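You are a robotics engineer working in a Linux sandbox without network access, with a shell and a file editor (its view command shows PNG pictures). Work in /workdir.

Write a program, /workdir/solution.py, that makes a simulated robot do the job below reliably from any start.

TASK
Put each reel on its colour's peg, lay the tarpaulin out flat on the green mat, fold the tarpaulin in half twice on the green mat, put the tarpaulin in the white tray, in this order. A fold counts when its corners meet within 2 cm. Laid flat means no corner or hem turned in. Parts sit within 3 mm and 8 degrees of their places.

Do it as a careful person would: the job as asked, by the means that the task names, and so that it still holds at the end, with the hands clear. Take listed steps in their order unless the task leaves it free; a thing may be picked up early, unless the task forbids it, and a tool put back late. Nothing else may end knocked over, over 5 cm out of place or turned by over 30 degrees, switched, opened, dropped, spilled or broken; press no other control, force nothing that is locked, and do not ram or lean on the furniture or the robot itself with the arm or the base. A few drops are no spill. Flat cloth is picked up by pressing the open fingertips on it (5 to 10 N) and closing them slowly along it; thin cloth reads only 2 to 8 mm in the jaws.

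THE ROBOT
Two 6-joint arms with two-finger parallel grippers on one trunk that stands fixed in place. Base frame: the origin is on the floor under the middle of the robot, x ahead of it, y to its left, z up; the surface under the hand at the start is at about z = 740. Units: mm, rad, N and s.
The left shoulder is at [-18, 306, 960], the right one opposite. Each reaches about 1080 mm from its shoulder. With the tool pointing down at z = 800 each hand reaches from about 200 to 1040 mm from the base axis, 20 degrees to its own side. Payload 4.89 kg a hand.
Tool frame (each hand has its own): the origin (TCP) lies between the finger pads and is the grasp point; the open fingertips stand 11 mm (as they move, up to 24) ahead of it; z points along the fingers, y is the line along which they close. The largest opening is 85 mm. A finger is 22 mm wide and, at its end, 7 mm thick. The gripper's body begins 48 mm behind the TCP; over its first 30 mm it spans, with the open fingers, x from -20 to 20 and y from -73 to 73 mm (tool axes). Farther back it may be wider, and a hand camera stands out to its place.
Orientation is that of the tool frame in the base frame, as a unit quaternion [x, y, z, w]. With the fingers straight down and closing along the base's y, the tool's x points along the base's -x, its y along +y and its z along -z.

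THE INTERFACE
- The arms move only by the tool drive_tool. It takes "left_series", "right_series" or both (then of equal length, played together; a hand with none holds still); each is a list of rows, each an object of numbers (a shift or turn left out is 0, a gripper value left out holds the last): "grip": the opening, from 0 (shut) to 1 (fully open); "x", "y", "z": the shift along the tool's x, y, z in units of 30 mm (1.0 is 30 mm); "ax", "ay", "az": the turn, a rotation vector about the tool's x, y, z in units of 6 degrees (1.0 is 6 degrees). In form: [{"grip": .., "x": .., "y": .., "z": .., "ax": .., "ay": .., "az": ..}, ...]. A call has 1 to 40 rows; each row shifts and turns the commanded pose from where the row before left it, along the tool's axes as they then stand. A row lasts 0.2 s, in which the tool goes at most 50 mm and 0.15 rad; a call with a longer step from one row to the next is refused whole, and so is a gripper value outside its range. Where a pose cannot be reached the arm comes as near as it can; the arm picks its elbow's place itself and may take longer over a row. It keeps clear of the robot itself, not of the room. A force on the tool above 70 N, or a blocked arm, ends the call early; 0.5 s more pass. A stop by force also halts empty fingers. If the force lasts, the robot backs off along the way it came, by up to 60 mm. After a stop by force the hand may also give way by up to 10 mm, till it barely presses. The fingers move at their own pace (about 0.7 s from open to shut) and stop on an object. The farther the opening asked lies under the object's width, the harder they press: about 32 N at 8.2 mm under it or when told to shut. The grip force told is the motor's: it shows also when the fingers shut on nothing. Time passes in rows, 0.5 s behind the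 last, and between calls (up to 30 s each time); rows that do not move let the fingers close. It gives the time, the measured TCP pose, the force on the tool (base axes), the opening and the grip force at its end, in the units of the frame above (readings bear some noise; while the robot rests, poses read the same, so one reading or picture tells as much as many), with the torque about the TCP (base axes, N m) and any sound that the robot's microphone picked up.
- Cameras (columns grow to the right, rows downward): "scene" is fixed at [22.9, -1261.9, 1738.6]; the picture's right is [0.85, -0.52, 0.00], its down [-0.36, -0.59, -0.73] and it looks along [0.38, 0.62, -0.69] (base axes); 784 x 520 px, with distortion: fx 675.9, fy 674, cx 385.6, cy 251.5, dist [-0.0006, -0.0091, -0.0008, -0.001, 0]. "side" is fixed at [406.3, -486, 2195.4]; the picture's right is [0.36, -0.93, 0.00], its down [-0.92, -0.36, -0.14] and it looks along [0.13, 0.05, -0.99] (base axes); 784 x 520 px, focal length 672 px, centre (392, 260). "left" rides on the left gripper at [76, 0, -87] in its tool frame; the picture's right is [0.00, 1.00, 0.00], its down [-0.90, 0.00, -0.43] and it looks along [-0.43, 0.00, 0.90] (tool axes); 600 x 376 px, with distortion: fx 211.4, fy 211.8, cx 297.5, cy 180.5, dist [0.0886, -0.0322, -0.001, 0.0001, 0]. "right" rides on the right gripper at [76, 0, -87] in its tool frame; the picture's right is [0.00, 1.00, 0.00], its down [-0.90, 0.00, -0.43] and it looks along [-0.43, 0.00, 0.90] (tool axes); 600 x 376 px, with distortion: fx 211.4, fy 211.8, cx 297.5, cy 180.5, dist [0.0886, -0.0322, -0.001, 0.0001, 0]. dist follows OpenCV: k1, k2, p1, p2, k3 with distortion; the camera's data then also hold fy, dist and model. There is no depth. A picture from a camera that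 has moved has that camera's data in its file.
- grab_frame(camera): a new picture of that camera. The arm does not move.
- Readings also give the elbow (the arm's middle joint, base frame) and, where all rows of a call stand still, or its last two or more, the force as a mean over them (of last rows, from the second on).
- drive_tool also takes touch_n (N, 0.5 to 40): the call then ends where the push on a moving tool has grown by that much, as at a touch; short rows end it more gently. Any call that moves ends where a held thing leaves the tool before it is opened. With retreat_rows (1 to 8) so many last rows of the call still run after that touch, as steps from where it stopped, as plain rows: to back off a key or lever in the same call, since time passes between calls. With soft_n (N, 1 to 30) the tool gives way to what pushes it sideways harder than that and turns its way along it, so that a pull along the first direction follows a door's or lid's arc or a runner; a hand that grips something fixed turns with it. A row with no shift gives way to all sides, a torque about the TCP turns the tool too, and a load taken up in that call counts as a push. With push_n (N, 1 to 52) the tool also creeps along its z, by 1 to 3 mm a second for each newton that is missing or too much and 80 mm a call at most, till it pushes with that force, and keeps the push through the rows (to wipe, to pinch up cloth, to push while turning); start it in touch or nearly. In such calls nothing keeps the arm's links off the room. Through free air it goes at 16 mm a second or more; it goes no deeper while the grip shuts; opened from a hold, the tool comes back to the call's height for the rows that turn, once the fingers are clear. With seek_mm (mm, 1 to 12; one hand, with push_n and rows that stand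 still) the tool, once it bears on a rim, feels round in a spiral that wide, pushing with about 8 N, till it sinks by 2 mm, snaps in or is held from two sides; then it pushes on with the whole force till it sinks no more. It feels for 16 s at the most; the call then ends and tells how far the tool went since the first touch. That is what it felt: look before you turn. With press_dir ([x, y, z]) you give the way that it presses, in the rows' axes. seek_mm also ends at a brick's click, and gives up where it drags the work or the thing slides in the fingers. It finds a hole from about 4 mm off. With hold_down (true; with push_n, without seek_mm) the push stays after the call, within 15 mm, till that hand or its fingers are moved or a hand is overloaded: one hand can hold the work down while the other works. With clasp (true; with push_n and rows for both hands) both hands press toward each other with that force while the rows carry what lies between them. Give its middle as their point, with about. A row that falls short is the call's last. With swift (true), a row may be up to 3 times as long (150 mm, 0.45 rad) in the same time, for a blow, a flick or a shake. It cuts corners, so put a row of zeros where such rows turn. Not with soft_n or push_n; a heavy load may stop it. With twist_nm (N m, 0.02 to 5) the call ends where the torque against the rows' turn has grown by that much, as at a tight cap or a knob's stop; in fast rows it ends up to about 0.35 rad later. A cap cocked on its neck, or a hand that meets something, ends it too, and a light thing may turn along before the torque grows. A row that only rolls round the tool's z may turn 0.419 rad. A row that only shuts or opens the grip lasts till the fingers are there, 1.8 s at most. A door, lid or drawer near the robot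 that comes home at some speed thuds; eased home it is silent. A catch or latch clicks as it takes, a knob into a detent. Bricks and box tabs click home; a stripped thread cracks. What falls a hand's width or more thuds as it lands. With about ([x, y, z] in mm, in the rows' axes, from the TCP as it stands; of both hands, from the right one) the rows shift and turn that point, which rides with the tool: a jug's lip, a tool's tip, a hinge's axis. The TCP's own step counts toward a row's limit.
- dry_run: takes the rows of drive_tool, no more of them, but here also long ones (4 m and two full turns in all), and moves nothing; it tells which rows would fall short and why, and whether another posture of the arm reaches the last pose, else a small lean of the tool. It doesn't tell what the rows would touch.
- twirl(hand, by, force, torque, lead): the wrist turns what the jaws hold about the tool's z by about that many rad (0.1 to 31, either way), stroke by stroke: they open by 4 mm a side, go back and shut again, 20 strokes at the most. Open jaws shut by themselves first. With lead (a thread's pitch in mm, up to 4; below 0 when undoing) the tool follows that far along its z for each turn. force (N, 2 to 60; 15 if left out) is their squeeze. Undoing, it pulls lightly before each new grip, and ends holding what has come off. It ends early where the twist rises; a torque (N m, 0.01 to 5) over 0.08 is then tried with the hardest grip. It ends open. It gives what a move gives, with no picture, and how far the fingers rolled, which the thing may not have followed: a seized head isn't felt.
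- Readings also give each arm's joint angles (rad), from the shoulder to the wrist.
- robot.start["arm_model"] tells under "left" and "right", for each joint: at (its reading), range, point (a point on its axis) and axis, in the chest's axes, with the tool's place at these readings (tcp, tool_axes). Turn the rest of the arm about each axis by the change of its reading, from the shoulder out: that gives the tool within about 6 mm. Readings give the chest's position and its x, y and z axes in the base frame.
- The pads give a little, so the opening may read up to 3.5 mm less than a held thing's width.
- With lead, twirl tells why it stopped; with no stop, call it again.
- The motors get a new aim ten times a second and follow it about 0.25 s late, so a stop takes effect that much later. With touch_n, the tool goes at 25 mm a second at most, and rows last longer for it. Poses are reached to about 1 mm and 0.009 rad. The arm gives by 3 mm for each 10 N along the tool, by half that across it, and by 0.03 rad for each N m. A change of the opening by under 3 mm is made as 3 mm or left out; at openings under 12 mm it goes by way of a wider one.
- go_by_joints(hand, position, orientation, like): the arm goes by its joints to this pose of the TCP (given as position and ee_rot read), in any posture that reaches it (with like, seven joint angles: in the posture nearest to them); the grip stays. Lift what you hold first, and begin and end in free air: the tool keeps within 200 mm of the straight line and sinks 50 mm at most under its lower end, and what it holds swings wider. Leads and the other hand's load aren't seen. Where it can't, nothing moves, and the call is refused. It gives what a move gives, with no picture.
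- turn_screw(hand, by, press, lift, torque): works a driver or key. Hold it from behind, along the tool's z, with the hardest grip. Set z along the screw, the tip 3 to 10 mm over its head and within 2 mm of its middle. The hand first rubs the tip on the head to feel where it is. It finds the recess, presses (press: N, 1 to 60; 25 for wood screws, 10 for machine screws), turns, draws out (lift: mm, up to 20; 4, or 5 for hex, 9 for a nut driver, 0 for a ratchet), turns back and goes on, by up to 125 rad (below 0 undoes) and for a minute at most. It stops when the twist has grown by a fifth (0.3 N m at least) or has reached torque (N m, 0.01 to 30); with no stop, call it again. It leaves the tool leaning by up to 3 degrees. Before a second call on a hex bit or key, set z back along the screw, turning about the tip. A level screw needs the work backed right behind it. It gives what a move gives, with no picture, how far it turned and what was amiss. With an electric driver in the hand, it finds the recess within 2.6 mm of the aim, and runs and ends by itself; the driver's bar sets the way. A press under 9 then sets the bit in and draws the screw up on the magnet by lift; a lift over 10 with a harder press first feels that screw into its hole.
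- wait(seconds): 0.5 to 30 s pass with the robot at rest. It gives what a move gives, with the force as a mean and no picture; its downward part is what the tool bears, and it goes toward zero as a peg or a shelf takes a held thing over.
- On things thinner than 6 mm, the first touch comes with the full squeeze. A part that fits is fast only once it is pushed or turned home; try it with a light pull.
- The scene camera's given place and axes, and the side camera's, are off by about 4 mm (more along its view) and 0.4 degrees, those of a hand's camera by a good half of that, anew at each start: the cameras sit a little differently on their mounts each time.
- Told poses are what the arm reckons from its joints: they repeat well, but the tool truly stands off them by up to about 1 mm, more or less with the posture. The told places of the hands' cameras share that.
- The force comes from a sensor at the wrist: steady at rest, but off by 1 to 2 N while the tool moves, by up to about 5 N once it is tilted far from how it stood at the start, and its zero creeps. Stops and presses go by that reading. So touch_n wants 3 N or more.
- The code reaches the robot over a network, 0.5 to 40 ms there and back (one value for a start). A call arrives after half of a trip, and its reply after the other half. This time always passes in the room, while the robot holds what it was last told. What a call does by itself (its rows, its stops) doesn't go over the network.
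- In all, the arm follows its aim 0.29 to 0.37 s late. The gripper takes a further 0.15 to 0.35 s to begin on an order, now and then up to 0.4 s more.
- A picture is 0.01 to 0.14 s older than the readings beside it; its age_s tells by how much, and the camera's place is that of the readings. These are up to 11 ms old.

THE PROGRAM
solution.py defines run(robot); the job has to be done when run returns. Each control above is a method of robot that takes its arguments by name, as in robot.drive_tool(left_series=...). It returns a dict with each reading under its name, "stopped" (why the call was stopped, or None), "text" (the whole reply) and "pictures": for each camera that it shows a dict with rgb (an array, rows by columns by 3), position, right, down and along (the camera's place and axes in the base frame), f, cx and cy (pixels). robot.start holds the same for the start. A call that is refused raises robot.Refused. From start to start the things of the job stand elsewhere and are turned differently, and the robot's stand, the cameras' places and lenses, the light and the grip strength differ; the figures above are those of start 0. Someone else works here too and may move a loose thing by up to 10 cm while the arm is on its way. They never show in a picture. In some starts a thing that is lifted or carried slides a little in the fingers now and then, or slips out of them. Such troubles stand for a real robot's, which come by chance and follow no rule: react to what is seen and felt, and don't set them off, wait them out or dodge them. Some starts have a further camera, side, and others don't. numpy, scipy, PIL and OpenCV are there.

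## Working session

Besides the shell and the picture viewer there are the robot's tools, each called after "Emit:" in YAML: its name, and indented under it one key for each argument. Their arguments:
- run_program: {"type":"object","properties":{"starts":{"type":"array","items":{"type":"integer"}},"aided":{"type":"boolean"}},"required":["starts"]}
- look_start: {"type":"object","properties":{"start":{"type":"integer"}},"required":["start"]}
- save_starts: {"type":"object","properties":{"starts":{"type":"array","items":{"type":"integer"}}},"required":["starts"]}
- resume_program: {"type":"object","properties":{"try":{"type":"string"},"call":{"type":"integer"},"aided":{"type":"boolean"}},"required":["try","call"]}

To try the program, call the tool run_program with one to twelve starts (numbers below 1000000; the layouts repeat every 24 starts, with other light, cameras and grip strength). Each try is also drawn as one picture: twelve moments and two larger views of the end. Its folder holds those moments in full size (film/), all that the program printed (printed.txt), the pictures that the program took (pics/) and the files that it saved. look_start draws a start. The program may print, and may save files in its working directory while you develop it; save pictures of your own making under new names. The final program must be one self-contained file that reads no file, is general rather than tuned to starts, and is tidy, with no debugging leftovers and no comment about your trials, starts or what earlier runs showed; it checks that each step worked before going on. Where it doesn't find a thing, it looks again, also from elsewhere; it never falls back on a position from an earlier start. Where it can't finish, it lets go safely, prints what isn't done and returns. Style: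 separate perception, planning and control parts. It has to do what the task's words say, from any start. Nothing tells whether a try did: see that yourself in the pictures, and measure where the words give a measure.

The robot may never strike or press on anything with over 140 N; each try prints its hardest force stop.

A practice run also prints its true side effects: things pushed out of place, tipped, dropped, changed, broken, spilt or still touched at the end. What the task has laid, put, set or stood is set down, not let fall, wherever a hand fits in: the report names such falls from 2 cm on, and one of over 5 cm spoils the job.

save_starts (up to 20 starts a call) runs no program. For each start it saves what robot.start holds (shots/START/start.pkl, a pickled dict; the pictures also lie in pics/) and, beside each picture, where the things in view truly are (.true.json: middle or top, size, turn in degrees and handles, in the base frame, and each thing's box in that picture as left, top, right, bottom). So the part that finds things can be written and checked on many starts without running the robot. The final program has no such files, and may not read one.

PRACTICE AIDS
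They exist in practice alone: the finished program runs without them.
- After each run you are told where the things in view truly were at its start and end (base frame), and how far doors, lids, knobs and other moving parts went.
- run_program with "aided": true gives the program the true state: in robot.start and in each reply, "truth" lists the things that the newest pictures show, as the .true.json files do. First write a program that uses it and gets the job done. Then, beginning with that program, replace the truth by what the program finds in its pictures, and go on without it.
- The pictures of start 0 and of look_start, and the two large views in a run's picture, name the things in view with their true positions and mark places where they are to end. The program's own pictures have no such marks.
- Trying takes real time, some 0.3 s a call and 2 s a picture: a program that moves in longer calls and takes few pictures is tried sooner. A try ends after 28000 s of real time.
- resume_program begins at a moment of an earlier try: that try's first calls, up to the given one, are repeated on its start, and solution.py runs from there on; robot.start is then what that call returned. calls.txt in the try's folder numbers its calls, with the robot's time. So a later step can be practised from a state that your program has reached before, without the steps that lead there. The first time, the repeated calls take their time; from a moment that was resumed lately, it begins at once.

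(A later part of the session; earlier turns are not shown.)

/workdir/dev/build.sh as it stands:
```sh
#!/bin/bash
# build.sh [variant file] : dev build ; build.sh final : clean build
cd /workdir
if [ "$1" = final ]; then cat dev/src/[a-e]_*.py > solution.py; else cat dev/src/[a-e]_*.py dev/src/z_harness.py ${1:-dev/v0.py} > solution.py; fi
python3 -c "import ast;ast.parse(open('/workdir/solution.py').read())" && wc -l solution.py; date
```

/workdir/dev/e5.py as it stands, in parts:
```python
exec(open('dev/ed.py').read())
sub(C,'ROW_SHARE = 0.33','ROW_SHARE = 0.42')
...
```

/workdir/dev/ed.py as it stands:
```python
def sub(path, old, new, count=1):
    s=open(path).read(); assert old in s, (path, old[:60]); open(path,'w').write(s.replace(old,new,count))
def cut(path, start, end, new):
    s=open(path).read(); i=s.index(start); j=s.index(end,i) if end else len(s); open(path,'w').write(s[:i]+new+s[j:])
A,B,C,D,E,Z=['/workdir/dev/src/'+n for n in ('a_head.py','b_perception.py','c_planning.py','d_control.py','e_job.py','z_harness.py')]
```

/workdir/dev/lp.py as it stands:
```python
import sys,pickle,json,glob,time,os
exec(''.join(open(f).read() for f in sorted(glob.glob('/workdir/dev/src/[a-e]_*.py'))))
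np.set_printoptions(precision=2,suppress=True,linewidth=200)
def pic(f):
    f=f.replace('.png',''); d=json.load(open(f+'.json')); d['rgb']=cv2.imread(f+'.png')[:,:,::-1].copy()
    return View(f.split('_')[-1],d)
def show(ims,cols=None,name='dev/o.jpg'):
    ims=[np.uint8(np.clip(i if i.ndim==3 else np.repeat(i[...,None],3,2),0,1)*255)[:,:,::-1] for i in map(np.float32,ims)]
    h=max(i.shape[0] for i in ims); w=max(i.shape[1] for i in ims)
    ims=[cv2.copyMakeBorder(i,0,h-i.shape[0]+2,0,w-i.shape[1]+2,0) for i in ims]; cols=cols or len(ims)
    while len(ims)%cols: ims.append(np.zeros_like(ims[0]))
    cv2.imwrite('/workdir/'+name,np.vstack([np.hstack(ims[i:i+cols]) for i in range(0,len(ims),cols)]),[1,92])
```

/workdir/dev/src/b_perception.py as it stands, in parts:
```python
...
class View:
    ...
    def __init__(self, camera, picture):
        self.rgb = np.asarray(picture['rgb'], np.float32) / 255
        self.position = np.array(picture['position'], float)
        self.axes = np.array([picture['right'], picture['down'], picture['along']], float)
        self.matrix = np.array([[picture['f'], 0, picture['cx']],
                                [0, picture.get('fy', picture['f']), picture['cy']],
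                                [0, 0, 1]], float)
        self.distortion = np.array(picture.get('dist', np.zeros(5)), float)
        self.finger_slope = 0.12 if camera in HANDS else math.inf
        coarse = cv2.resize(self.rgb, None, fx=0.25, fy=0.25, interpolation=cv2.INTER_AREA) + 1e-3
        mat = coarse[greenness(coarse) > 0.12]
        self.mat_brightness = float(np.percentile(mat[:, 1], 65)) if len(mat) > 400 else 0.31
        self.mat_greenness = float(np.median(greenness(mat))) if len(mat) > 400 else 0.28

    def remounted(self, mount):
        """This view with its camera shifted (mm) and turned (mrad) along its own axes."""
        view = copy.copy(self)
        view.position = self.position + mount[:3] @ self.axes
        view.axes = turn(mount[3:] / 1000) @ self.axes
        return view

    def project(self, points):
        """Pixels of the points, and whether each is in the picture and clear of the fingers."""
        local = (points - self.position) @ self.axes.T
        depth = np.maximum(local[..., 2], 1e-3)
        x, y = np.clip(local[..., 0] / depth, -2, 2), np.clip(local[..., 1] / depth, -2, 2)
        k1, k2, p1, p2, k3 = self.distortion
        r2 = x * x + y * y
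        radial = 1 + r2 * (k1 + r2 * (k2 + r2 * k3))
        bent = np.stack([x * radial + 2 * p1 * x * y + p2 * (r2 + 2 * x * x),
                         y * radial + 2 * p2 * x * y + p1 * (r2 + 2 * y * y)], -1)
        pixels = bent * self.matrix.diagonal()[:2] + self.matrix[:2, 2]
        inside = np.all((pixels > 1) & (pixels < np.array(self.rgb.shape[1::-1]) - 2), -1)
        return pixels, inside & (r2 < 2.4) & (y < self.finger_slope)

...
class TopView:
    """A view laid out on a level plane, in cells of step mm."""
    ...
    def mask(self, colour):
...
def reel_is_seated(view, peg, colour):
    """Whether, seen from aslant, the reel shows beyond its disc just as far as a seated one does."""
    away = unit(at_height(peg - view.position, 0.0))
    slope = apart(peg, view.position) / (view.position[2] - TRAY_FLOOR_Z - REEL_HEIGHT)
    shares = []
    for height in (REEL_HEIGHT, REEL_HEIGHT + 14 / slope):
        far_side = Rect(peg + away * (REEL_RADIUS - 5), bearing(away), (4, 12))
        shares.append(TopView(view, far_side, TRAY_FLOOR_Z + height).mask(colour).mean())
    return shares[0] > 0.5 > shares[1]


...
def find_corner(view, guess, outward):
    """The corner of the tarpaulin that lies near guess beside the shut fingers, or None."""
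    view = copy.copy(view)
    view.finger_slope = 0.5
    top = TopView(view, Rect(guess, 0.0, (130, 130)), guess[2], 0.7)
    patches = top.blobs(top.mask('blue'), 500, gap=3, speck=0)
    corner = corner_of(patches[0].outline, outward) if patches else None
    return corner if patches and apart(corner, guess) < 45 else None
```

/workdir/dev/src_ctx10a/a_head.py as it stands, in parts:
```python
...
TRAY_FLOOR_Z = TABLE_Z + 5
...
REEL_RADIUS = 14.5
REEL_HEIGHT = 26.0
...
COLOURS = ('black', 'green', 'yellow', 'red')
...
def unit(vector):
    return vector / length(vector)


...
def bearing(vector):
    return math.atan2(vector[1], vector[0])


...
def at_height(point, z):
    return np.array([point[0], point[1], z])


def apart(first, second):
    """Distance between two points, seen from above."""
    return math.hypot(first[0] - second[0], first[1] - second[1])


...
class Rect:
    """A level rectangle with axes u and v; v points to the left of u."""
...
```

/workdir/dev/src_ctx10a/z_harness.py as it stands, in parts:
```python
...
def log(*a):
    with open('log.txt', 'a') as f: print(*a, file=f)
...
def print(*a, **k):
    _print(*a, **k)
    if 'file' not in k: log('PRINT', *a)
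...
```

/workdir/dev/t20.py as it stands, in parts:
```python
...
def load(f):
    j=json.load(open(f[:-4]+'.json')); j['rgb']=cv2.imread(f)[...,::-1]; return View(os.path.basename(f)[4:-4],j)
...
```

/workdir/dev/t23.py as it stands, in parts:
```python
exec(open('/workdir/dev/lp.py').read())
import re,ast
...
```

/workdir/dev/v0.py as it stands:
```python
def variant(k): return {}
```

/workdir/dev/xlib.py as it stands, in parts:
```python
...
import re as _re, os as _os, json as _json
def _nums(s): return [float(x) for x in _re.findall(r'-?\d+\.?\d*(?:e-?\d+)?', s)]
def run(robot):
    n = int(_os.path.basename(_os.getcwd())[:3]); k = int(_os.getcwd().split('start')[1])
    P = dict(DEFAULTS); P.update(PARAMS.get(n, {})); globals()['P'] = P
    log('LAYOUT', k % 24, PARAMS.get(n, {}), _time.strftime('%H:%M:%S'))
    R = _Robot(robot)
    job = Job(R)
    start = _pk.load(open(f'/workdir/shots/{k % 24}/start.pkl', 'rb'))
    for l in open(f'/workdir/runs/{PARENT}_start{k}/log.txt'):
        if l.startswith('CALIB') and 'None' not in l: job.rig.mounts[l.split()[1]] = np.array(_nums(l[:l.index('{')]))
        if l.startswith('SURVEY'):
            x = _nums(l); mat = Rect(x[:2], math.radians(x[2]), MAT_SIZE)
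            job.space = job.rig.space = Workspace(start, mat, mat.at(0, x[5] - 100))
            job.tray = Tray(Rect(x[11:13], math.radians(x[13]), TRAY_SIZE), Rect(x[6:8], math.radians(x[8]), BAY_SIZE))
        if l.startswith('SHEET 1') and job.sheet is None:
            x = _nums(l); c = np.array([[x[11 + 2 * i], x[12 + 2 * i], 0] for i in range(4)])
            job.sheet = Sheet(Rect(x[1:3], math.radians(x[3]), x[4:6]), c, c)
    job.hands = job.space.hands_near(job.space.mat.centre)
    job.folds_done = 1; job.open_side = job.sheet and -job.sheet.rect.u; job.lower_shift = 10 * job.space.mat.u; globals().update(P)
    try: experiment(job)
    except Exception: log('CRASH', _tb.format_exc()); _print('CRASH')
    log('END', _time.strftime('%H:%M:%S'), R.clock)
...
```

```bash
cd /workdir && python3 - <<'EOF'
exec(open('dev/ed.py').read())
sub(B, '''    def project(self, points):''', '''    def past_fingertips(self):
        """This view, for things that are known to show between or beside the fingers."""
        view = copy.copy(self)
        view.finger_slope = 0.5
        return view

    def project(self, points):''')
sub(B, '''    view = copy.copy(view)
    view.finger_slope = 0.5
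    top = TopView(view, Rect(guess, 0.0, (130, 130)), guess[2], 0.7)''', '''    top = TopView(view.past_fingertips(), Rect(guess, 0.0, (130, 130)), guess[2], 0.7)''')
sub(B, '''    shares = []
    for height in (REEL_HEIGHT, REEL_HEIGHT + 14 / slope):
        far_side = Rect(peg + away * (REEL_RADIUS - 5), bearing(away), (4, 12))
        shares.append(TopView(view, far_side, TRAY_FLOOR_Z + height).mask(colour).mean())
    return shares[0] > 0.5 > shares[1]''', '''    far_side = Rect(peg + away * (REEL_RADIUS - 4), bearing(away), (4, 12))
    on_reel, beyond = (TopView(view.past_fingertips(), far_side, TRAY_FLOOR_Z + height).mask(colour).mean()
                       for height in (REEL_HEIGHT, REEL_HEIGHT + 14 / slope))
    return on_reel > 0.5 > beyond''')
EOF
cat > dev/t28.py <<'EOF'
exec(open('/workdir/dev/lp.py').read())
import re
def nums(s): return [float(x) for x in re.findall(r'-?\d+\.?\d*(?:e-?\d+)?', s)]
def shares(view, peg, colour):
    away = unit(at_height(peg - view.position, 0.0))
    slope = apart(peg, view.position) / (view.position[2] - TRAY_FLOOR_Z - REEL_HEIGHT)
    far_side = Rect(peg + away * (REEL_RADIUS - 4), bearing(away), (4, 12))
    return [round(float(TopView(view.past_fingertips(), far_side, TRAY_FLOOR_Z + h).mask(colour).mean()),2) for h in (REEL_HEIGHT, REEL_HEIGHT + 14 / slope)]
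for d in sorted(glob.glob('/workdir/runs/04[034]_*')):
    L=open(d+'/log.txt').read().split('\n')
    src=L if any(l.startswith('CALIB') for l in L) else open('/workdir/runs/043_start967/log.txt').read().split('\n')
    mounts={}
    for l in src:
        if l.startswith('CALIB') and 'None' not in l:
            mounts[l.split()[1]]=np.array(nums(l[:l.index('{')])); x=nums(l[l.index('{'):]); pegs={c:np.array([x[2*i],x[2*i+1],745]) for i,c in enumerate(COLOURS)}
    out=[]
    for f in sorted(glob.glob(d+'/pics/*.json')):
        cam=f[:-5].split('_')[-1]
        if cam not in mounts or 'true' in f: continue
        j=json.load(open(f)); p=np.array(j['position']); al=np.array(j['along'])
        for c,peg in pegs.items():
            dist=apart(p,peg)
            if 900<p[2]<930 and (abs(dist-76)<3 or abs(dist-100)<3) and unit(at_height(peg-p,0))@unit(at_height(al,0))>0.995:
                out.append((c[0],round(dist),*shares(pic(f[:-5]).remounted(mounts[cam]),peg,c)))
    print(d[-12:],' '.join(f'{c}{ds}:{a}/{b}' for c,ds,a,b in out))
EOF
python3 dev/t28.py
```

```text
040_start962 y98:0.02/0.0 b76:1.0/0.0 r98:0.0/0.0 g76:1.0/0.0 y77:1.0/0.0 r77:1.0/0.0
040_start963 y98:0.0/0.0 b76:1.0/0.0 r98:0.0/0.0 g77:1.0/0.0 y76:1.0/0.0 r76:1.0/0.0
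040_start965 b75:1.0/0.0 r98:0.0/0.0 g75:1.0/0.0 y75:1.0/0.0 r75:1.0/0.0
040_start966 y100:0.0/0.0 b76:1.0/0.0 r97:0.0/0.0 g76:1.0/0.0 y75:1.0/0.0 r76:1.0/0.0
040_start968 g98:0.0/0.0 y99:0.0/0.0 b77:1.0/0.0 r98:0.0/0.0 g77:1.0/0.0 y76:1.0/0.0 r77:1.0/0.0
040_start969 y99:0.0/0.0 y97:0.0/0.0 b74:1.0/0.0 g75:1.0/0.0 y75:1.0/0.0 r75:1.0/0.0
040_start970 y98:0.0/0.0 g98:0.0/0.0 y98:0.0/0.0 b75:1.0/0.0 r97:0.0/0.0 g76:1.0/0.0 y76:1.0/0.0 r76:1.0/0.0
040_start971 y98:0.0/0.0 b75:1.0/0.0 g76:1.0/0.0 y75:1.0/0.0 r75:1.0/0.0
040_start973 g98:0.0/0.0 y98:0.0/0.0 b76:1.0/0.0 r98:0.0/0.0 g76:1.0/0.0 y77:1.0/0.0 r77:1.0/0.0
040_start977 b75:1.0/0.0 r98:0.0/0.0 g75:1.0/0.0 y76:1.0/0.0 r74:1.0/0.0
040_start979 y99:0.0/0.0 b75:1.0/0.0 g76:1.0/0.0 y76:1.0/0.0 r76:1.0/0.0
040_start983 y99:0.0/0.0 b77:1.0/0.0 r98:0.0/0.0 g76:1.0/0.0 y77:1.0/0.0 r76:1.0/0.0
43_start1008 
043_start960 
043_start961 y97:0.0/0.0 b76:1.0/0.0 r97:0.0/0.0 g76:1.0/0.0 y75:1.0/0.0 r76:1.0/0.0
043_start964 y97:0.0/0.0 b76:1.0/0.0 g75:1.0/0.0 y75:1.0/0.0 r75:1.0/0.0
043_start967 y99:0.0/0.0 y98:0.0/0.0 b76:1.0/0.0 r99:0.0/0.0 g78:1.0/0.0
043_start972 y98:0.0/0.0 y98:0.0/0.0 b76:1.0/0.0 r97:0.0/0.0 g76:1.0/0.0 y75:1.0/0.0 r76:1.0/0.0
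043_start974 g98:0.0/0.0 y99:0.0/0.0 b76:1.0/0.0 r98:0.0/0.0 g76:1.0/0.0 y76:1.0/0.0 r76:1.0/0.0
043_start975 y98:0.0/0.0 b76:1.0/0.0 g75:1.0/0.0 y76:1.0/0.0 r76:1.0/0.0
043_start976 y99:0.0/0.0 y98:0.0/0.0 b75:1.0/0.0 r98:0.0/0.0 g74:1.0/0.0 y75:1.0/0.0 r75:1.0/0.0
043_start978 y98:0.0/0.0 g99:0.0/0.0 b75:1.0/0.0 r99:0.0/0.0 g77:0.98/0.0 y76:1.0/0.0 r75:1.0/0.0
043_start984 
043_start997 y99:0.0/0.0 g97:0.0/0.0 y98:0.02/0.0 b75:1.0/0.0 g76:1.0/0.0 y75:1.0/0.0 r75:1.0/0.0
044_start967 y100:0.0/0.0 y77:1.0/0.0 y97:1.0/0.0 b100:1.0/0.0 g100:1.0/0.0 r100:0.0/0.0
```

```bash
cd /workdir && dev/build.sh dev/v4.py
```

```text
1972 solution.py
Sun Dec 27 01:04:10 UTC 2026
```

Emit:
run_program:
  starts: [0,1,2,4,5,8,10,13,19,21]
  aided: true

```text
start 0: the program ran to its end; ended at 410 s after 249 calls; force stops 0; side effects: none; picture: runs/045_start0/film.png
truly, at the start (base frame, mm): red strap reel middle [610.0, -623.0, 755.0], turned -151.0 degrees; yellow strap reel middle [541.0, -532.0, 755.0], turned -167.0 degrees; green strap reel middle [606.0, -323.0, 755.0], turned -153.0 degrees; black strap reel middle [485.0, -445.0, 755.0], turned 73.0 degrees; tarpaulin middle [882.0, -227.0, 741.0], its own corners [[1109.0, -261.0, 745.0], [856.0, -9.0, 743.0], [664.0, -189.0, 745.0], [917.0, -445.0, 741.0]], 100% lying open; green mat top [636.0, -438.0, 742.0], turned -135.0 degrees; white tray top [430.0, -706.0, 745.0], turned -135.0 degrees; white tray middle [403.0, -679.0, 758.0], turned -135.0 degrees; bearing packet middle [308.0, -810.0, 749.0], turned -141.0 degrees; spare servo middle [232.0, -733.0, 750.0], turned -127.0 degrees; spares box left side middle [231.0, -849.0, 741.0], turned to -0.0 degrees (shut 90.0, open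 0.0); spares box left back ear middle [293.0, -912.0, 741.0], turned to 0.0 degrees (shut 90.0, open 0.0); spares box left front ear middle [168.0, -786.0, 741.0], turned to -0.0 degrees (shut 90.0, open 0.0)
truly, at the end (base frame, mm): red strap reel middle [367.0, -541.0, 758.0], turned -142.0 degrees; yellow strap reel middle [333.0, -576.0, 758.0], turned -21.0 degrees; green strap reel middle [299.0, -610.0, 758.0], turned 105.0 degrees; black strap reel middle [403.0, -559.0, 767.0], turned 16.0 degrees; tarpaulin middle [882.0, -227.0, 741.0], its own corners [[1109.0, -261.0, 745.0], [856.0, -9.0, 743.0], [664.0, -189.0, 745.0], [917.0, -445.0, 741.0]], 100% lying open; green mat top [636.0, -438.0, 742.0], turned -135.0 degrees; white tray top [431.0, -708.0, 745.0], turned -135.0 degrees; white tray middle [404.0, -681.0, 758.0], turned -135.0 degrees; spare servo middle [232.0, -733.0, 750.0], turned -127.0 degrees; bearing packet middle [308.0, -810.0, 749.0], turned -141.0 degrees; spares box left side middle [231.0, -849.0, 741.0], turned to -0.0 degrees (shut 90.0, open 0.0); spares box left front ear middle [168.0, -786.0, 741.0], turned to -0.0 degrees (shut 90.0, open 0.0)
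truly, parts that move: spares box left side turns from 90 (shut) to 0 (open) degrees: -0 at the start, -0 to -0 on the way, -0 at the end; spares box left back ear turns from 90 (shut) to 0 (open) degrees: 0 at the start, 0 to 0 on the way, 0 at the end; spares box left front ear turns from 90 (shut) to 0 (open) degrees: -0 at the start, -0 to -0 on the way, -0 at the end; spares box inner wall turns from 90 (shut) to 0 (open) degrees: -0 at the start, -0 to -0 on the way, -0 at the end; spares box wall top turns from 90 (shut) to 0 (open) degrees: -0 at the start, -0 to -0 on the way, -0 at the end; spares box front wall turns from 90 (shut) to 0 (open) degrees: -0 at the start, -0 to -0 on the way, -0 at the end; spares box left lid wing turns from 90 (shut) to 0 (open) degrees: 0 at the start, 0 to 0 on the way, 0 at the end
The black reel: it is no longer where it was seen.
The black reel: the fingers cannot get round it.
The black reel: the fingers cannot get round it.
The black reel: the fingers cannot get round it.
The black reel: the fingers cannot get round it.
The black reel: the fingers cannot get round it.
The black reel: the fingers cannot get round it.
The black reel: the fingers cannot get round it.
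The black reel: the fingers cannot get round it.
The yellow reel: the fingers missed it.

start 1: the program ran to its end; ended at 350 s after 199 calls; force stops 0; side effects: none; picture: runs/045_start1/film.png
truly, at the start (base frame, mm): red strap reel middle [747.0, 151.0, 755.0], turned 56.0 degrees; yellow strap reel middle [865.0, 43.0, 755.0], turned 118.0 degrees; green strap reel middle [790.0, 273.0, 755.0], turned -120.0 degrees; black strap reel middle [780.0, 67.0, 755.0], turned -90.0 degrees; tarpaulin middle [736.0, 522.0, 741.0], its own corners [[909.0, 647.0, 710.0], [563.0, 647.0, 757.0], [560.0, 387.0, 742.0], [919.0, 401.0, 743.0]], 98% lying open; green mat top [760.0, 190.0, 742.0], turned -90.0 degrees; white tray top [803.0, -145.0, 745.0], turned -90.0 degrees; spare servo middle [682.0, -305.0, 750.0], turned -82.0 degrees; white tray middle [765.0, -145.0, 758.0], turned -90.0 degrees; spares box left front ear middle [675.0, -387.0, 741.0], turned to -0.0 degrees (shut 90.0, open 0.0); bearing packet middle [790.0, -305.0, 749.0], turned -96.0 degrees; spares box left side middle [764.0, -387.0, 741.0], turned to -0.0 degrees (shut 90.0, open 0.0); spares box inner wall middle [616.0, -500.0, 741.0], turned to -0.0 degrees (shut 90.0, open 0.0)
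truly, at the end (base frame, mm): red strap reel middle [640.0, -72.0, 758.0], turned 41.0 degrees; yellow strap reel middle [640.0, -121.0, 758.0], turned 127.0 degrees; green strap reel middle [639.0, -169.0, 758.0], turned -85.0 degrees; black strap reel middle [639.0, -219.0, 758.0], turned 135.0 degrees; tarpaulin middle [736.0, 522.0, 741.0], its own corners [[909.0, 647.0, 710.0], [563.0, 647.0, 757.0], [560.0, 387.0, 742.0], [919.0, 401.0, 743.0]], 98% lying open; green mat top [760.0, 190.0, 742.0], turned -90.0 degrees; white tray top [803.0, -145.0, 745.0], turned -90.0 degrees; spare servo middle [682.0, -305.0, 750.0], turned -82.0 degrees; spares box inner wall middle [616.0, -500.0, 741.0], turned to -0.0 degrees (shut 90.0, open 0.0); spares box left front ear middle [675.0, -387.0, 741.0], turned to -0.0 degrees (shut 90.0, open 0.0); spares box wall top middle [645.0, -500.0, 741.0], turned to -0.0 degrees (shut 90.0, open 0.0); spares box front wall middle [675.0, -500.0, 741.0], turned to -0.0 degrees (shut 90.0, open 0.0); spares box left side middle [764.0, -387.0, 741.0], turned to -0.0 degrees (shut 90.0, open 0.0); bearing packet middle [790.0, -305.0, 749.0], turned -96.0 degrees; spares box middle [764.0, -500.0, 741.0], turned -90.0 degrees; spares box right front ear middle [675.0, -613.0, 741.0], turned to -0.0 degrees (shut 90.0, open 0.0)
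truly, parts that move: spares box left front ear turns from 90 (shut) to 0 (open) degrees: -0 at the start, -0 to -0 on the way, -0 at the end; spares box left side turns from 90 (shut) to 0 (open) degrees: -0 at the start, -0 to -0 on the way, -0 at the end; spares box inner wall turns from 90 (shut) to 0 (open) degrees: -0 at the start, -0 to -0 on the way, -0 at the end; spares box wall top turns from 90 (shut) to 0 (open) degrees: -0 at the start, -0 to -0 on the way, -0 at the end; spares box front wall turns from 90 (shut) to 0 (open) degrees: -0 at the start, -0 to -0 on the way, -0 at the end; spares box left back ear turns from 90 (shut) to 0 (open) degrees: 0 at the start, 0 to 0 on the way, 0 at the end; spares box left lid wing turns from 90 (shut) to 0 (open) degrees: 0 at the start, 0 to 0 on the way, 0 at the end; spares box right front ear turns from 90 (shut) to 0 (open) degrees: -0 at the start, -0 to -0 on the way, -0 at the end
The black reel: stopped in row 15 (left hand): the held thing left the tool; the commanded pose is now the measured one.
The red reel: stopped in row 6 (left hand): the held thing left the tool; the commanded pose is now the measured one.

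start 2: the program ran to its end; ended at 438 s after 301 calls; force stops 0; side effects: none; picture: runs/045_start2/film.png
truly, at the start (base frame, mm): red strap reel middle [742.0, 225.0, 755.0], turned -7.0 degrees; yellow strap reel middle [786.0, 170.0, 755.0], turned -126.0 degrees; green strap reel middle [670.0, 137.0, 755.0], turned -120.0 degrees; black strap reel middle [819.0, 83.0, 755.0], turned 10.0 degrees; tarpaulin middle [671.0, 569.0, 741.0], its own corners [[862.0, 699.0, 742.0], [511.0, 699.0, 743.0], [483.0, 449.0, 741.0], [843.0, 431.0, 743.0]], 100% lying open; green mat top [710.0, 240.0, 742.0], turned -90.0 degrees; white tray top [753.0, -95.0, 745.0], turned -90.0 degrees; white tray middle [715.0, -95.0, 758.0], turned -90.0 degrees; spare servo middle [632.0, -255.0, 750.0], turned -82.0 degrees; bearing packet middle [740.0, -255.0, 749.0], turned -96.0 degrees
truly, at the end (base frame, mm): red strap reel middle [143.0, -81.0, 59.0], turned 20.0 degrees; yellow strap reel middle [590.0, -71.0, 758.0], turned -135.0 degrees; green strap reel middle [589.0, -120.0, 758.0], turned 81.0 degrees; black strap reel middle [590.0, -168.0, 758.0], turned -121.0 degrees; tarpaulin middle [671.0, 569.0, 741.0], its own corners [[862.0, 699.0, 742.0], [511.0, 699.0, 743.0], [483.0, 449.0, 741.0], [843.0, 431.0, 743.0]], 100% lying open; green mat top [710.0, 240.0, 742.0], turned -90.0 degrees; white tray top [753.0, -95.0, 745.0], turned -90.0 degrees; spare servo middle [632.0, -255.0, 750.0], turned -82.0 degrees; spares box left front ear middle [625.0, -337.0, 741.0], turned to -0.0 degrees (shut 90.0, open 0.0); spares box inner wall middle [566.0, -450.0, 741.0], turned to -0.0 degrees (shut 90.0, open 0.0); spares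 box wall top middle [595.0, -450.0, 741.0], turned to -0.0 degrees (shut 90.0, open 0.0); spares box front wall middle [625.0, -450.0, 741.0], turned to -0.0 degrees (shut 90.0, open 0.0); spares box left side middle [714.0, -337.0, 741.0], turned to -0.0 degrees (shut 90.0, open 0.0); bearing packet middle [740.0, -255.0, 749.0], turned -96.0 degrees; spares box middle [714.0, -450.0, 741.0], turned -90.0 degrees; spares box right front ear middle [625.0, -563.0, 741.0], turned to -0.0 degrees (shut 90.0, open 0.0)
truly, parts that move: spares box left front ear turns from 90 (shut) to 0 (open) degrees: -0 at the start, -0 to -0 on the way, -0 at the end; spares box left side turns from 90 (shut) to 0 (open) degrees: -0 at the start, -0 to -0 on the way, -0 at the end; spares box inner wall turns from 90 (shut) to 0 (open) degrees: -0 at the start, -0 to -0 on the way, -0 at the end; spares box wall top turns from 90 (shut) to 0 (open) degrees: -0 at the start, -0 to -0 on the way, -0 at the end; spares box front wall turns from 90 (shut) to 0 (open) degrees: -0 at the start, -0 to -0 on the way, -0 at the end; spares box left back ear turns from 90 (shut) to 0 (open) degrees: 0 at the start, 0 to 0 on the way, 0 at the end; spares box left lid wing turns from 90 (shut) to 0 (open) degrees: 0 at the start, 0 to 0 on the way, 0 at the end; spares box right front ear turns from 90 (shut) to 0 (open) degrees: -0 at the start, -0 to -0 on the way, -0 at the end
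The yellow reel: stopped in row 4 (left hand): the held thing left the tool; the commanded pose is now the measured one.
The yellow reel: stopped in row 4 (left hand): the held thing left the tool; the commanded pose is now the measured one.
The red reel: it is no longer where it was seen.
The red reel: it is no longer where it was seen.
The red reel: it is no longer where it was seen.
The red reel: it is no longer where it was seen.
The red reel: it is no longer where it was seen.
The red reel: it is no longer where it was seen.
The red reel: it is no longer where it was seen.
The red reel: it is no longer where it was seen.

start 4: the program ran to its end; ended at 398 s after 239 calls; force stops 0; side effects: none; picture: runs/045_start4/film.png
truly, at the start (base frame, mm): red strap reel middle [800.0, 205.0, 755.0], turned 14.0 degrees; yellow strap reel middle [726.0, 212.0, 755.0], turned -153.0 degrees; green strap reel middle [841.0, 105.0, 755.0], turned 78.0 degrees; black strap reel middle [631.0, 281.0, 755.0], turned 128.0 degrees; tarpaulin middle [714.0, 602.0, 741.0], its own corners [[901.0, 741.0, 738.0], [541.0, 741.0, 739.0], [532.0, 471.0, 744.0], [893.0, 472.0, 743.0]], 100% lying open; green mat top [710.0, 290.0, 742.0], turned -90.0 degrees; white tray top [753.0, -45.0, 745.0], turned -90.0 degrees; white tray middle [715.0, -45.0, 758.0], turned -90.0 degrees; spare servo middle [632.0, -205.0, 750.0], turned -82.0 degrees; bearing packet middle [740.0, -205.0, 749.0], turned -96.0 degrees; spares box left front ear middle [625.0, -287.0, 741.0], turned to -0.0 degrees (shut 90.0, open 0.0); spares box left side middle [714.0, -287.0, 741.0], turned to -0.0 degrees (shut 90.0, open 0.0); spares box left back ear middle [802.0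, -287.0, 741.0], turned to 0.0 degrees (shut 90.0, open 0.0); spares box front wall middle [625.0, -400.0, 741.0], turned to -0.0 degrees (shut 90.0, open 0.0); spares box wall top middle [595.0, -400.0, 741.0], turned to -0.0 degrees (shut 90.0, open 0.0); spares box inner wall middle [566.0, -400.0, 741.0], turned to -0.0 degrees (shut 90.0, open 0.0)
truly, at the end (base frame, mm): red strap reel middle [589.0, 29.0, 758.0], turned -15.0 degrees; yellow strap reel middle [590.0, -21.0, 758.0], turned -171.0 degrees; green strap reel middle [591.0, -69.0, 758.0], turned -100.0 degrees; black strap reel middle [590.0, -119.0, 758.0], turned 140.0 degrees; tarpaulin middle [714.0, 602.0, 741.0], its own corners [[901.0, 741.0, 738.0], [541.0, 741.0, 739.0], [532.0, 471.0, 744.0], [893.0, 472.0, 743.0]], 100% lying open; green mat top [710.0, 290.0, 742.0], turned -90.0 degrees; white tray top [753.0, -45.0, 745.0], turned -90.0 degrees; spare servo middle [632.0, -205.0, 750.0], turned -82.0 degrees; spares box left front ear middle [625.0, -287.0, 741.0], turned to -0.0 degrees (shut 90.0, open 0.0); spares box inner wall middle [566.0, -400.0, 741.0], turned to -0.0 degrees (shut 90.0, open 0.0); spares box wall top middle [595.0, -400.0, 741.0], turned to -0.0 degrees (shut 90.0, open 0.0); spares box front wall middle [625.0, -400.0, 741.0], turned to -0.0 degrees (shut 90.0, open 0.0); spares box left side middle [714.0, -287.0, 741.0], turned to -0.0 degrees (shut 90.0, open 0.0); bearing packet middle [740.0, -205.0, 749.0], turned -96.0 degrees
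truly, parts that move: spares box left front ear turns from 90 (shut) to 0 (open) degrees: -0 at the start, -0 to -0 on the way, -0 at the end; spares box left side turns from 90 (shut) to 0 (open) degrees: -0 at the start, -0 to -0 on the way, -0 at the end; spares box left back ear turns from 90 (shut) to 0 (open) degrees: 0 at the start, 0 to 0 on the way, 0 at the end; spares box front wall turns from 90 (shut) to 0 (open) degrees: -0 at the start, -0 to -0 on the way, -0 at the end; spares box wall top turns from 90 (shut) to 0 (open) degrees: -0 at the start, -0 to -0 on the way, -0 at the end; spares box inner wall turns from 90 (shut) to 0 (open) degrees: -0 at the start, -0 to -0 on the way, -0 at the end; spares box left lid wing turns from 90 (shut) to 0 (open) degrees: 0 at the start, 0 to 0 on the way, 0 at the end
The black reel: stopped in row 5 (left hand): the held thing left the tool; the commanded pose is now the measured one.
The red reel: it slipped out of the fingers.

start 5: the program ran to its end; ended at 326 s after 196 calls; force stops 0; side effects: none; picture: runs/045_start5/film.png
truly, at the start (base frame, mm): red strap reel middle [605.0, 229.0, 755.0], turned 138.0 degrees; yellow strap reel middle [571.0, 157.0, 755.0], turned -148.0 degrees; green strap reel middle [695.0, 210.0, 755.0], turned -138.0 degrees; black strap reel middle [743.0, 138.0, 755.0], turned 52.0 degrees; tarpaulin middle [664.0, 613.0, 741.0], its own corners [[843.0, 749.0, 758.0], [490.0, 748.0, 739.0], [485.0, 478.0, 744.0], [846.0, 488.0, 742.0]], 100% lying open; green mat top [660.0, 290.0, 742.0], turned -90.0 degrees; white tray top [703.0, -45.0, 745.0], turned -90.0 degrees; white tray middle [665.0, -45.0, 758.0], turned -90.0 degrees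; spare servo middle [582.0, -205.0, 750.0], turned -82.0 degrees; bearing packet middle [690.0, -205.0, 749.0], turned -96.0 degrees; spares box left front ear middle [575.0, -287.0, 741.0], turned to -0.0 degrees (shut 90.0, open 0.0); spares box left side middle [664.0, -287.0, 741.0], turned to -0.0 degrees (shut 90.0, open 0.0)
truly, at the end (base frame, mm): red strap reel middle [541.0, 28.0, 758.0], turned 137.0 degrees; yellow strap reel middle [539.0, -20.0, 758.0], turned -133.0 degrees; green strap reel middle [540.0, -70.0, 758.0], turned 136.0 degrees; black strap reel middle [540.0, -118.0, 758.0], turned 45.0 degrees; tarpaulin middle [664.0, 613.0, 741.0], its own corners [[843.0, 749.0, 758.0], [490.0, 748.0, 739.0], [485.0, 478.0, 744.0], [846.0, 488.0, 742.0]], 100% lying open; green mat top [660.0, 290.0, 742.0], turned -90.0 degrees; white tray top [703.0, -45.0, 745.0], turned -90.0 degrees; spares box inner wall middle [516.0, -400.0, 741.0], turned to -0.0 degrees (shut 90.0, open 0.0); spares box wall top middle [545.0, -400.0, 741.0], turned to -0.0 degrees (shut 90.0, open 0.0); spares box left front ear middle [575.0, -287.0, 741.0], turned to -0.0 degrees (shut 90.0, open 0.0); spares box front wall middle [575.0, -400.0, 741.0], turned to -0.0 degrees (shut 90.0, open 0.0); spare servo middle [582.0, -205.0, 750.0], turned -82.0 degrees; spares box left side middle [664.0, -287.0, 741.0], turned to -0.0 degrees (shut 90.0, open 0.0); spares box middle [664.0, -400.0, 741.0], turned -90.0 degrees; spares box right front ear middle [575.0, -513.0, 741.0], turned to -0.0 degrees (shut 90.0, open 0.0); bearing packet middle [690.0, -205.0, 749.0], turned -96.0 degrees
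truly, parts that move: spares box left front ear turns from 90 (shut) to 0 (open) degrees: -0 at the start, -0 to -0 on the way, -0 at the end; spares box left side turns from 90 (shut) to 0 (open) degrees: -0 at the start, -0 to -0 on the way, -0 at the end; spares box inner wall turns from 90 (shut) to 0 (open) degrees: -0 at the start, -0 to -0 on the way, -0 at the end; spares box wall top turns from 90 (shut) to 0 (open) degrees: -0 at the start, -0 to -0 on the way, -0 at the end; spares box front wall turns from 90 (shut) to 0 (open) degrees: -0 at the start, -0 to -0 on the way, -0 at the end; spares box left back ear turns from 90 (shut) to 0 (open) degrees: 0 at the start, 0 to 0 on the way, 0 at the end; spares box left lid wing turns from 90 (shut) to 0 (open) degrees: 0 at the start, 0 to 0 on the way, 0 at the end; spares box right front ear turns from 90 (shut) to 0 (open) degrees: -0 at the start, -0 to -0 on the way, -0 at the end
The black reel: stopped in row 5 (left hand): the held thing left the tool; the commanded pose is now the measured one.

start 8: the program ran to its end; ended at 476 s after 266 calls; force stops 0; side effects: none; picture: runs/045_start8/film.png
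truly, at the start (base frame, mm): red strap reel middle [565.0, 50.0, 755.0], turned -35.0 degrees; yellow strap reel middle [624.0, 30.0, 755.0], turned 26.0 degrees; green strap reel middle [508.0, 64.0, 755.0], turned -41.0 degrees; black strap reel middle [523.0, 129.0, 755.0], turned -4.0 degrees; tarpaulin middle [512.0, 474.0, 741.0], its own corners [[688.0, 596.0, 727.0], [359.0, 597.0, 713.0], [326.0, 350.0, 738.0], [687.0, 342.0, 744.0]], 98% lying open; green mat top [560.0, 140.0, 742.0], turned -90.0 degrees; white tray top [603.0, -195.0, 745.0], turned -90.0 degrees; white tray middle [565.0, -195.0, 758.0], turned -90.0 degrees; bearing packet middle [590.0, -355.0, 749.0], turned -96.0 degrees; spare servo middle [483.0, -354.0, 750.0], turned -82.0 degrees
truly, at the end (base frame, mm): red strap reel middle [440.0, -122.0, 758.0], turned -27.0 degrees; yellow strap reel middle [441.0, -171.0, 758.0], turned -171.0 degrees; green strap reel middle [441.0, -220.0, 758.0], turned 45.0 degrees; black strap reel middle [440.0, -269.0, 758.0], turned -107.0 degrees; tarpaulin middle [512.0, 474.0, 741.0], its own corners [[688.0, 596.0, 727.0], [359.0, 597.0, 713.0], [326.0, 350.0, 738.0], [687.0, 342.0, 744.0]], 98% lying open; green mat top [560.0, 140.0, 742.0], turned -90.0 degrees; white tray top [603.0, -195.0, 745.0], turned -90.0 degrees; spares box left front ear middle [475.0, -437.0, 741.0], turned to -0.0 degrees (shut 90.0, open 0.0); spares box front wall middle [475.0, -550.0, 741.0], turned to -0.0 degrees (shut 90.0, open 0.0); spares box wall top middle [445.0, -550.0, 741.0], turned to -0.0 degrees (shut 90.0, open 0.0); spares box inner wall middle [416.0, -550.0, 741.0], turned to -0.0 degrees (shut 90.0, open 0.0); spares box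 left side middle [564.0, -437.0, 741.0], turned to -0.0 degrees (shut 90.0, open 0.0); spare servo middle [483.0, -354.0, 750.0], turned -82.0 degrees; spares box middle [564.0, -550.0, 741.0], turned -90.0 degrees; spares box right front ear middle [475.0, -663.0, 741.0], turned to -0.0 degrees (shut 90.0, open 0.0); bearing packet middle [590.0, -355.0, 749.0], turned -96.0 degrees
truly, parts that move: spares box left front ear turns from 90 (shut) to 0 (open) degrees: -0 at the start, -0 to -0 on the way, -0 at the end; spares box left side turns from 90 (shut) to 0 (open) degrees: -0 at the start, -0 to -0 on the way, -0 at the end; spares box inner wall turns from 90 (shut) to 0 (open) degrees: -0 at the start, -0 to -0 on the way, -0 at the end; spares box wall top turns from 90 (shut) to 0 (open) degrees: -0 at the start, -0 to -0 on the way, -0 at the end; spares box front wall turns from 90 (shut) to 0 (open) degrees: -0 at the start, -0 to -0 on the way, -0 at the end; spares box left back ear turns from 90 (shut) to 0 (open) degrees: 0 at the start, 0 to 0 on the way, 0 at the end; spares box left lid wing turns from 90 (shut) to 0 (open) degrees: 0 at the start, 0 to 0 on the way, 0 at the end; spares box right front ear turns from 90 (shut) to 0 (open) degrees: -0 at the start, -0 to -0 on the way, -0 at the end
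The green reel: stopped in row 18 (left hand): the held thing left the tool; the commanded pose is now the measured one.

start 10: the program ran to its end; ended at 405 s after 242 calls; force stops 0; side effects: none; picture: runs/045_start10/film.png
truly, at the start (base frame, mm): red strap reel middle [689.0, 93.0, 755.0], turned 13.0 degrees; yellow strap reel middle [779.0, 223.0, 755.0], turned -94.0 degrees; green strap reel middle [794.0, 128.0, 755.0], turned 144.0 degrees; black strap reel middle [714.0, 148.0, 755.0], turned -67.0 degrees; tarpaulin middle [719.0, 521.0, 741.0], its own corners [[893.0, 642.0, 715.0], [558.0, 648.0, 764.0], [538.0, 392.0, 745.0], [899.0, 396.0, 743.0]], 98% lying open; green mat top [710.0, 190.0, 742.0], turned -90.0 degrees; white tray top [753.0, -145.0, 745.0], turned -90.0 degrees; white tray middle [715.0, -145.0, 758.0], turned -90.0 degrees; spare servo middle [632.0, -305.0, 750.0], turned -82.0 degrees
truly, at the end (base frame, mm): red strap reel middle [590.0, -72.0, 758.0], turned 58.0 degrees; yellow strap reel middle [590.0, -120.0, 758.0], turned -31.0 degrees; green strap reel middle [590.0, -170.0, 758.0], turned 45.0 degrees; black strap reel middle [590.0, -219.0, 758.0], turned -67.0 degrees; tarpaulin middle [719.0, 521.0, 741.0], its own corners [[893.0, 642.0, 715.0], [558.0, 648.0, 764.0], [538.0, 392.0, 745.0], [899.0, 396.0, 743.0]], 98% lying open; green mat top [710.0, 190.0, 742.0], turned -90.0 degrees; white tray top [753.0, -145.0, 745.0], turned -90.0 degrees; spares box inner wall middle [566.0, -500.0, 741.0], turned to -0.0 degrees (shut 90.0, open 0.0); spares box left front ear middle [625.0, -387.0, 741.0], turned to -0.0 degrees (shut 90.0, open 0.0); spares box wall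 top middle [595.0, -500.0, 741.0], turned to -0.0 degrees (shut 90.0, open 0.0); spare servo middle [632.0, -305.0, 750.0], turned -82.0 degrees; spares box front wall middle [625.0, -500.0, 741.0], turned to -0.0 degrees (shut 90.0, open 0.0); spares box left side middle [714.0, -387.0, 741.0], turned to -0.0 degrees (shut 90.0, open 0.0); spares box middle [714.0, -500.0, 741.0], turned -90.0 degrees; spares box right front ear middle [625.0, -613.0, 741.0], turned to -0.0 degrees (shut 90.0, open 0.0); bearing packet middle [740.0, -305.0, 749.0], turned -96.0 degrees
truly, parts that move: spares box left front ear turns from 90 (shut) to 0 (open) degrees: -0 at the start, -0 to -0 on the way, -0 at the end; spares box left side turns from 90 (shut) to 0 (open) degrees: -0 at the start, -0 to -0 on the way, -0 at the end; spares box inner wall turns from 90 (shut) to 0 (open) degrees: -0 at the start, -0 to -0 on the way, -0 at the end; spares box wall top turns from 90 (shut) to 0 (open) degrees: -0 at the start, -0 to -0 on the way, -0 at the end; spares box front wall turns from 90 (shut) to 0 (open) degrees: -0 at the start, -0 to -0 on the way, -0 at the end; spares box left back ear turns from 90 (shut) to 0 (open) degrees: 0 at the start, 0 to 0 on the way, 0 at the end; spares box left lid wing turns from 90 (shut) to 0 (open) degrees: 0 at the start, 0 to 0 on the way, 0 at the end; spares box right side turns from 90 (shut) to 0 (open) degrees: -0 at the start, -0 to -0 on the way, -0 at the end
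The black reel: it is no longer where it was seen.

start 13: the program ran to its end; ended at 463 s after 284 calls; force stops 0; side effects: none; picture: runs/045_start13/film.png
truly, at the start (base frame, mm): red strap reel middle [660.0, 205.0, 755.0], turned 90.0 degrees; yellow strap reel middle [652.0, 109.0, 755.0], turned -106.0 degrees; green strap reel middle [771.0, 179.0, 755.0], turned -19.0 degrees; black strap reel middle [606.0, 184.0, 755.0], turned 129.0 degrees; tarpaulin middle [683.0, 506.0, 741.0], its own corners [[875.0, 639.0, 739.0], [516.0, 649.0, 744.0], [497.0, 382.0, 744.0], [857.0, 369.0, 741.0]], 100% lying open; green mat top [660.0, 190.0, 742.0], turned -90.0 degrees; white tray top [703.0, -145.0, 745.0], turned -90.0 degrees; white tray middle [665.0, -145.0, 758.0], turned -90.0 degrees; spare servo middle [582.0, -305.0, 750.0], turned -82.0 degrees; bearing packet middle [690.0, -305.0, 749.0], turned -96.0 degrees; spares box left front ear middle [575.0, -387.0, 741.0], turned to -0.0 degrees (shut 90.0, open 0.0)
truly, at the end (base frame, mm): red strap reel middle [540.0, -71.0, 758.0], turned 107.0 degrees; yellow strap reel middle [539.0, -120.0, 758.0], turned 132.0 degrees; green strap reel middle [539.0, -169.0, 758.0], turned 15.0 degrees; black strap reel middle [540.0, -218.0, 758.0], turned 91.0 degrees; tarpaulin middle [683.0, 506.0, 741.0], its own corners [[875.0, 639.0, 739.0], [516.0, 649.0, 744.0], [497.0, 382.0, 744.0], [857.0, 369.0, 741.0]], 100% lying open; green mat top [660.0, 190.0, 742.0], turned -90.0 degrees; white tray top [703.0, -145.0, 745.0], turned -90.0 degrees; spares box inner wall middle [516.0, -500.0, 741.0], turned to -0.0 degrees (shut 90.0, open 0.0); spares box wall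 top middle [545.0, -500.0, 741.0], turned to -0.0 degrees (shut 90.0, open 0.0); spares box left front ear middle [575.0, -387.0, 741.0], turned to -0.0 degrees (shut 90.0, open 0.0); spares box front wall middle [575.0, -500.0, 741.0], turned to -0.0 degrees (shut 90.0, open 0.0); spare servo middle [582.0, -305.0, 750.0], turned -82.0 degrees; spares box left side middle [664.0, -387.0, 741.0], turned to -0.0 degrees (shut 90.0, open 0.0); spares box right front ear middle [575.0, -613.0, 741.0], turned to -0.0 degrees (shut 90.0, open 0.0); spares box middle [664.0, -500.0, 741.0], turned -90.0 degrees; bearing packet middle [690.0, -305.0, 749.0], turned -96.0 degrees
truly, parts that move: spares box left front ear turns from 90 (shut) to 0 (open) degrees: -0 at the start, -0 to -0 on the way, -0 at the end; spares box left side turns from 90 (shut) to 0 (open) degrees: -0 at the start, -0 to -0 on the way, -0 at the end; spares box inner wall turns from 90 (shut) to 0 (open) degrees: -0 at the start, -0 to -0 on the way, -0 at the end; spares box wall top turns from 90 (shut) to 0 (open) degrees: -0 at the start, -0 to -0 on the way, -0 at the end; spares box front wall turns from 90 (shut) to 0 (open) degrees: -0 at the start, -0 to -0 on the way, -0 at the end; spares box left back ear turns from 90 (shut) to 0 (open) degrees: 0 at the start, 0 to 0 on the way, 0 at the end; spares box left lid wing turns from 90 (shut) to 0 (open) degrees: 0 at the start, 0 to 0 on the way, 0 at the end; spares box right side turns from 90 (shut) to 0 (open) degrees: -0 at the start, -0 to -0 on the way, -0 at the end
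The black reel: the fingers missed it.
The red reel: it slipped out of the fingers.
The red reel: the fingers missed it.

start 19: the program ran to its end; ended at 389 s after 219 calls; force stops 0; side effects: none; picture: runs/045_start19/film.png
truly, at the start (base frame, mm): red strap reel middle [573.0, 73.0, 755.0], turned 102.0 degrees; yellow strap reel middle [522.0, 12.0, 755.0], turned -11.0 degrees; green strap reel middle [492.0, 238.0, 755.0], turned -25.0 degrees; black strap reel middle [655.0, 44.0, 755.0], turned -24.0 degrees; tarpaulin middle [563.0, 463.0, 741.0], its own corners [[750.0, 596.0, 731.0], [396.0, 599.0, 744.0], [381.0, 337.0, 745.0], [739.0, 331.0, 743.0]], 100% lying open; green mat top [560.0, 140.0, 742.0], turned -90.0 degrees; white tray top [603.0, -195.0, 745.0], turned -90.0 degrees; white tray middle [565.0, -195.0, 758.0], turned -90.0 degrees; bearing packet middle [590.0, -355.0, 749.0], turned -96.0 degrees; spare servo middle [482.0, -355.0, 750.0], turned -82.0 degrees
truly, at the end (base frame, mm): red strap reel middle [439.0, -122.0, 758.0], turned 120.0 degrees; yellow strap reel middle [440.0, -170.0, 758.0], turned -29.0 degrees; green strap reel middle [440.0, -219.0, 758.0], turned 150.0 degrees; black strap reel middle [440.0, -268.0, 758.0], turned 165.0 degrees; tarpaulin middle [563.0, 463.0, 741.0], its own corners [[750.0, 596.0, 731.0], [396.0, 599.0, 744.0], [381.0, 337.0, 745.0], [739.0, 331.0, 743.0]], 100% lying open; green mat top [560.0, 140.0, 742.0], turned -90.0 degrees; white tray top [603.0, -195.0, 745.0], turned -90.0 degrees; spares box left front ear middle [475.0, -437.0, 741.0], turned to -0.0 degrees (shut 90.0, open 0.0); spares box front wall middle [475.0, -550.0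, 741.0], turned to -0.0 degrees (shut 90.0, open 0.0); spares box wall top middle [445.0, -550.0, 741.0], turned to -0.0 degrees (shut 90.0, open 0.0); spares box inner wall middle [416.0, -550.0, 741.0], turned to -0.0 degrees (shut 90.0, open 0.0); spare servo middle [482.0, -355.0, 750.0], turned -82.0 degrees; spares box left side middle [564.0, -437.0, 741.0], turned to -0.0 degrees (shut 90.0, open 0.0); spares box middle [564.0, -550.0, 741.0], turned -90.0 degrees; bearing packet middle [590.0, -355.0, 749.0], turned -96.0 degrees; spares box right front ear middle [475.0, -663.0, 741.0], turned to -0.0 degrees (shut 90.0, open 0.0)
truly, parts that move: spares box left front ear turns from 90 (shut) to 0 (open) degrees: -0 at the start, -0 to -0 on the way, -0 at the end; spares box left side turns from 90 (shut) to 0 (open) degrees: -0 at the start, -0 to -0 on the way, -0 at the end; spares box inner wall turns from 90 (shut) to 0 (open) degrees: -0 at the start, -0 to -0 on the way, -0 at the end; spares box wall top turns from 90 (shut) to 0 (open) degrees: -0 at the start, -0 to -0 on the way, -0 at the end; spares box front wall turns from 90 (shut) to 0 (open) degrees: -0 at the start, -0 to -0 on the way, -0 at the end; spares box left back ear turns from 90 (shut) to 0 (open) degrees: 0 at the start, 0 to 0 on the way, 0 at the end; spares box left lid wing turns from 90 (shut) to 0 (open) degrees: 0 at the start, 0 to 0 on the way, 0 at the end; spares box right front ear turns from 90 (shut) to 0 (open) degrees: -0 at the start, -0 to -0 on the way, -0 at the end
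The green reel: a hand did not get to its place.

start 21: the program ran to its end; ended at 365 s after 219 calls; force stops 0; side effects: none; picture: runs/045_start21/film.png
truly, at the start (base frame, mm): red strap reel middle [685.0, 157.0, 755.0], turned 100.0 degrees; yellow strap reel middle [770.0, 88.0, 755.0], turned 55.0 degrees; green strap reel middle [631.0, 41.0, 755.0], turned 151.0 degrees; black strap reel middle [597.0, 253.0, 755.0], turned -154.0 degrees; tarpaulin middle [658.0, 505.0, 741.0], its own corners [[846.0, 643.0, 735.0], [486.0, 645.0, 735.0], [476.0, 376.0, 735.0], [836.0, 374.0, 743.0]], 100% lying open; green mat top [710.0, 190.0, 742.0], turned -90.0 degrees; white tray top [753.0, -145.0, 745.0], turned -90.0 degrees; white tray middle [715.0, -145.0, 758.0], turned -90.0 degrees; spare servo middle [632.0, -305.0, 750.0], turned -82.0 degrees; bearing packet middle [740.0, -305.0, 749.0], turned -96.0 degrees; spares box left front ear middle [625.0, -387.0, 741.0], turned to -0.0 degrees (shut 90.0, open 0.0)
truly, at the end (base frame, mm): red strap reel middle [591.0, -71.0, 758.0], turned 102.0 degrees; yellow strap reel middle [590.0, -121.0, 758.0], turned 46.0 degrees; green strap reel middle [590.0, -169.0, 758.0], turned 151.0 degrees; black strap reel middle [590.0, -219.0, 758.0], turned 102.0 degrees; tarpaulin middle [658.0, 505.0, 741.0], its own corners [[846.0, 643.0, 735.0], [486.0, 645.0, 735.0], [476.0, 376.0, 735.0], [836.0, 374.0, 743.0]], 100% lying open; green mat top [710.0, 190.0, 742.0], turned -90.0 degrees; white tray top [753.0, -145.0, 745.0], turned -90.0 degrees; spares box inner wall middle [566.0, -500.0, 741.0], turned to -0.0 degrees (shut 90.0, open 0.0); spares box left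 front ear middle [625.0, -387.0, 741.0], turned to -0.0 degrees (shut 90.0, open 0.0); spares box wall top middle [595.0, -500.0, 741.0], turned to -0.0 degrees (shut 90.0, open 0.0); spare servo middle [632.0, -305.0, 750.0], turned -82.0 degrees; spares box front wall middle [625.0, -500.0, 741.0], turned to -0.0 degrees (shut 90.0, open 0.0); spares box left side middle [714.0, -387.0, 741.0], turned to -0.0 degrees (shut 90.0, open 0.0); spares box middle [714.0, -500.0, 741.0], turned -90.0 degrees; spares box right front ear middle [625.0, -613.0, 741.0], turned to -0.0 degrees (shut 90.0, open 0.0); bearing packet middle [740.0, -305.0, 749.0], turned -96.0 degrees
truly, parts that move: spares box left front ear turns from 90 (shut) to 0 (open) degrees: -0 at the start, -0 to -0 on the way, -0 at the end; spares box left side turns from 90 (shut) to 0 (open) degrees: -0 at the start, -0 to -0 on the way, -0 at the end; spares box inner wall turns from 90 (shut) to 0 (open) degrees: -0 at the start, -0 to -0 on the way, -0 at the end; spares box wall top turns from 90 (shut) to 0 (open) degrees: -0 at the start, -0 to -0 on the way, -0 at the end; spares box front wall turns from 90 (shut) to 0 (open) degrees: -0 at the start, -0 to -0 on the way, -0 at the end; spares box left back ear turns from 90 (shut) to 0 (open) degrees: 0 at the start, 0 to 0 on the way, 0 at the end; spares box left lid wing turns from 90 (shut) to 0 (open) degrees: 0 at the start, 0 to 0 on the way, 0 at the end; spares box right front ear turns from 90 (shut) to 0 (open) degrees: -0 at the start, -0 to -0 on the way, -0 at the end
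```

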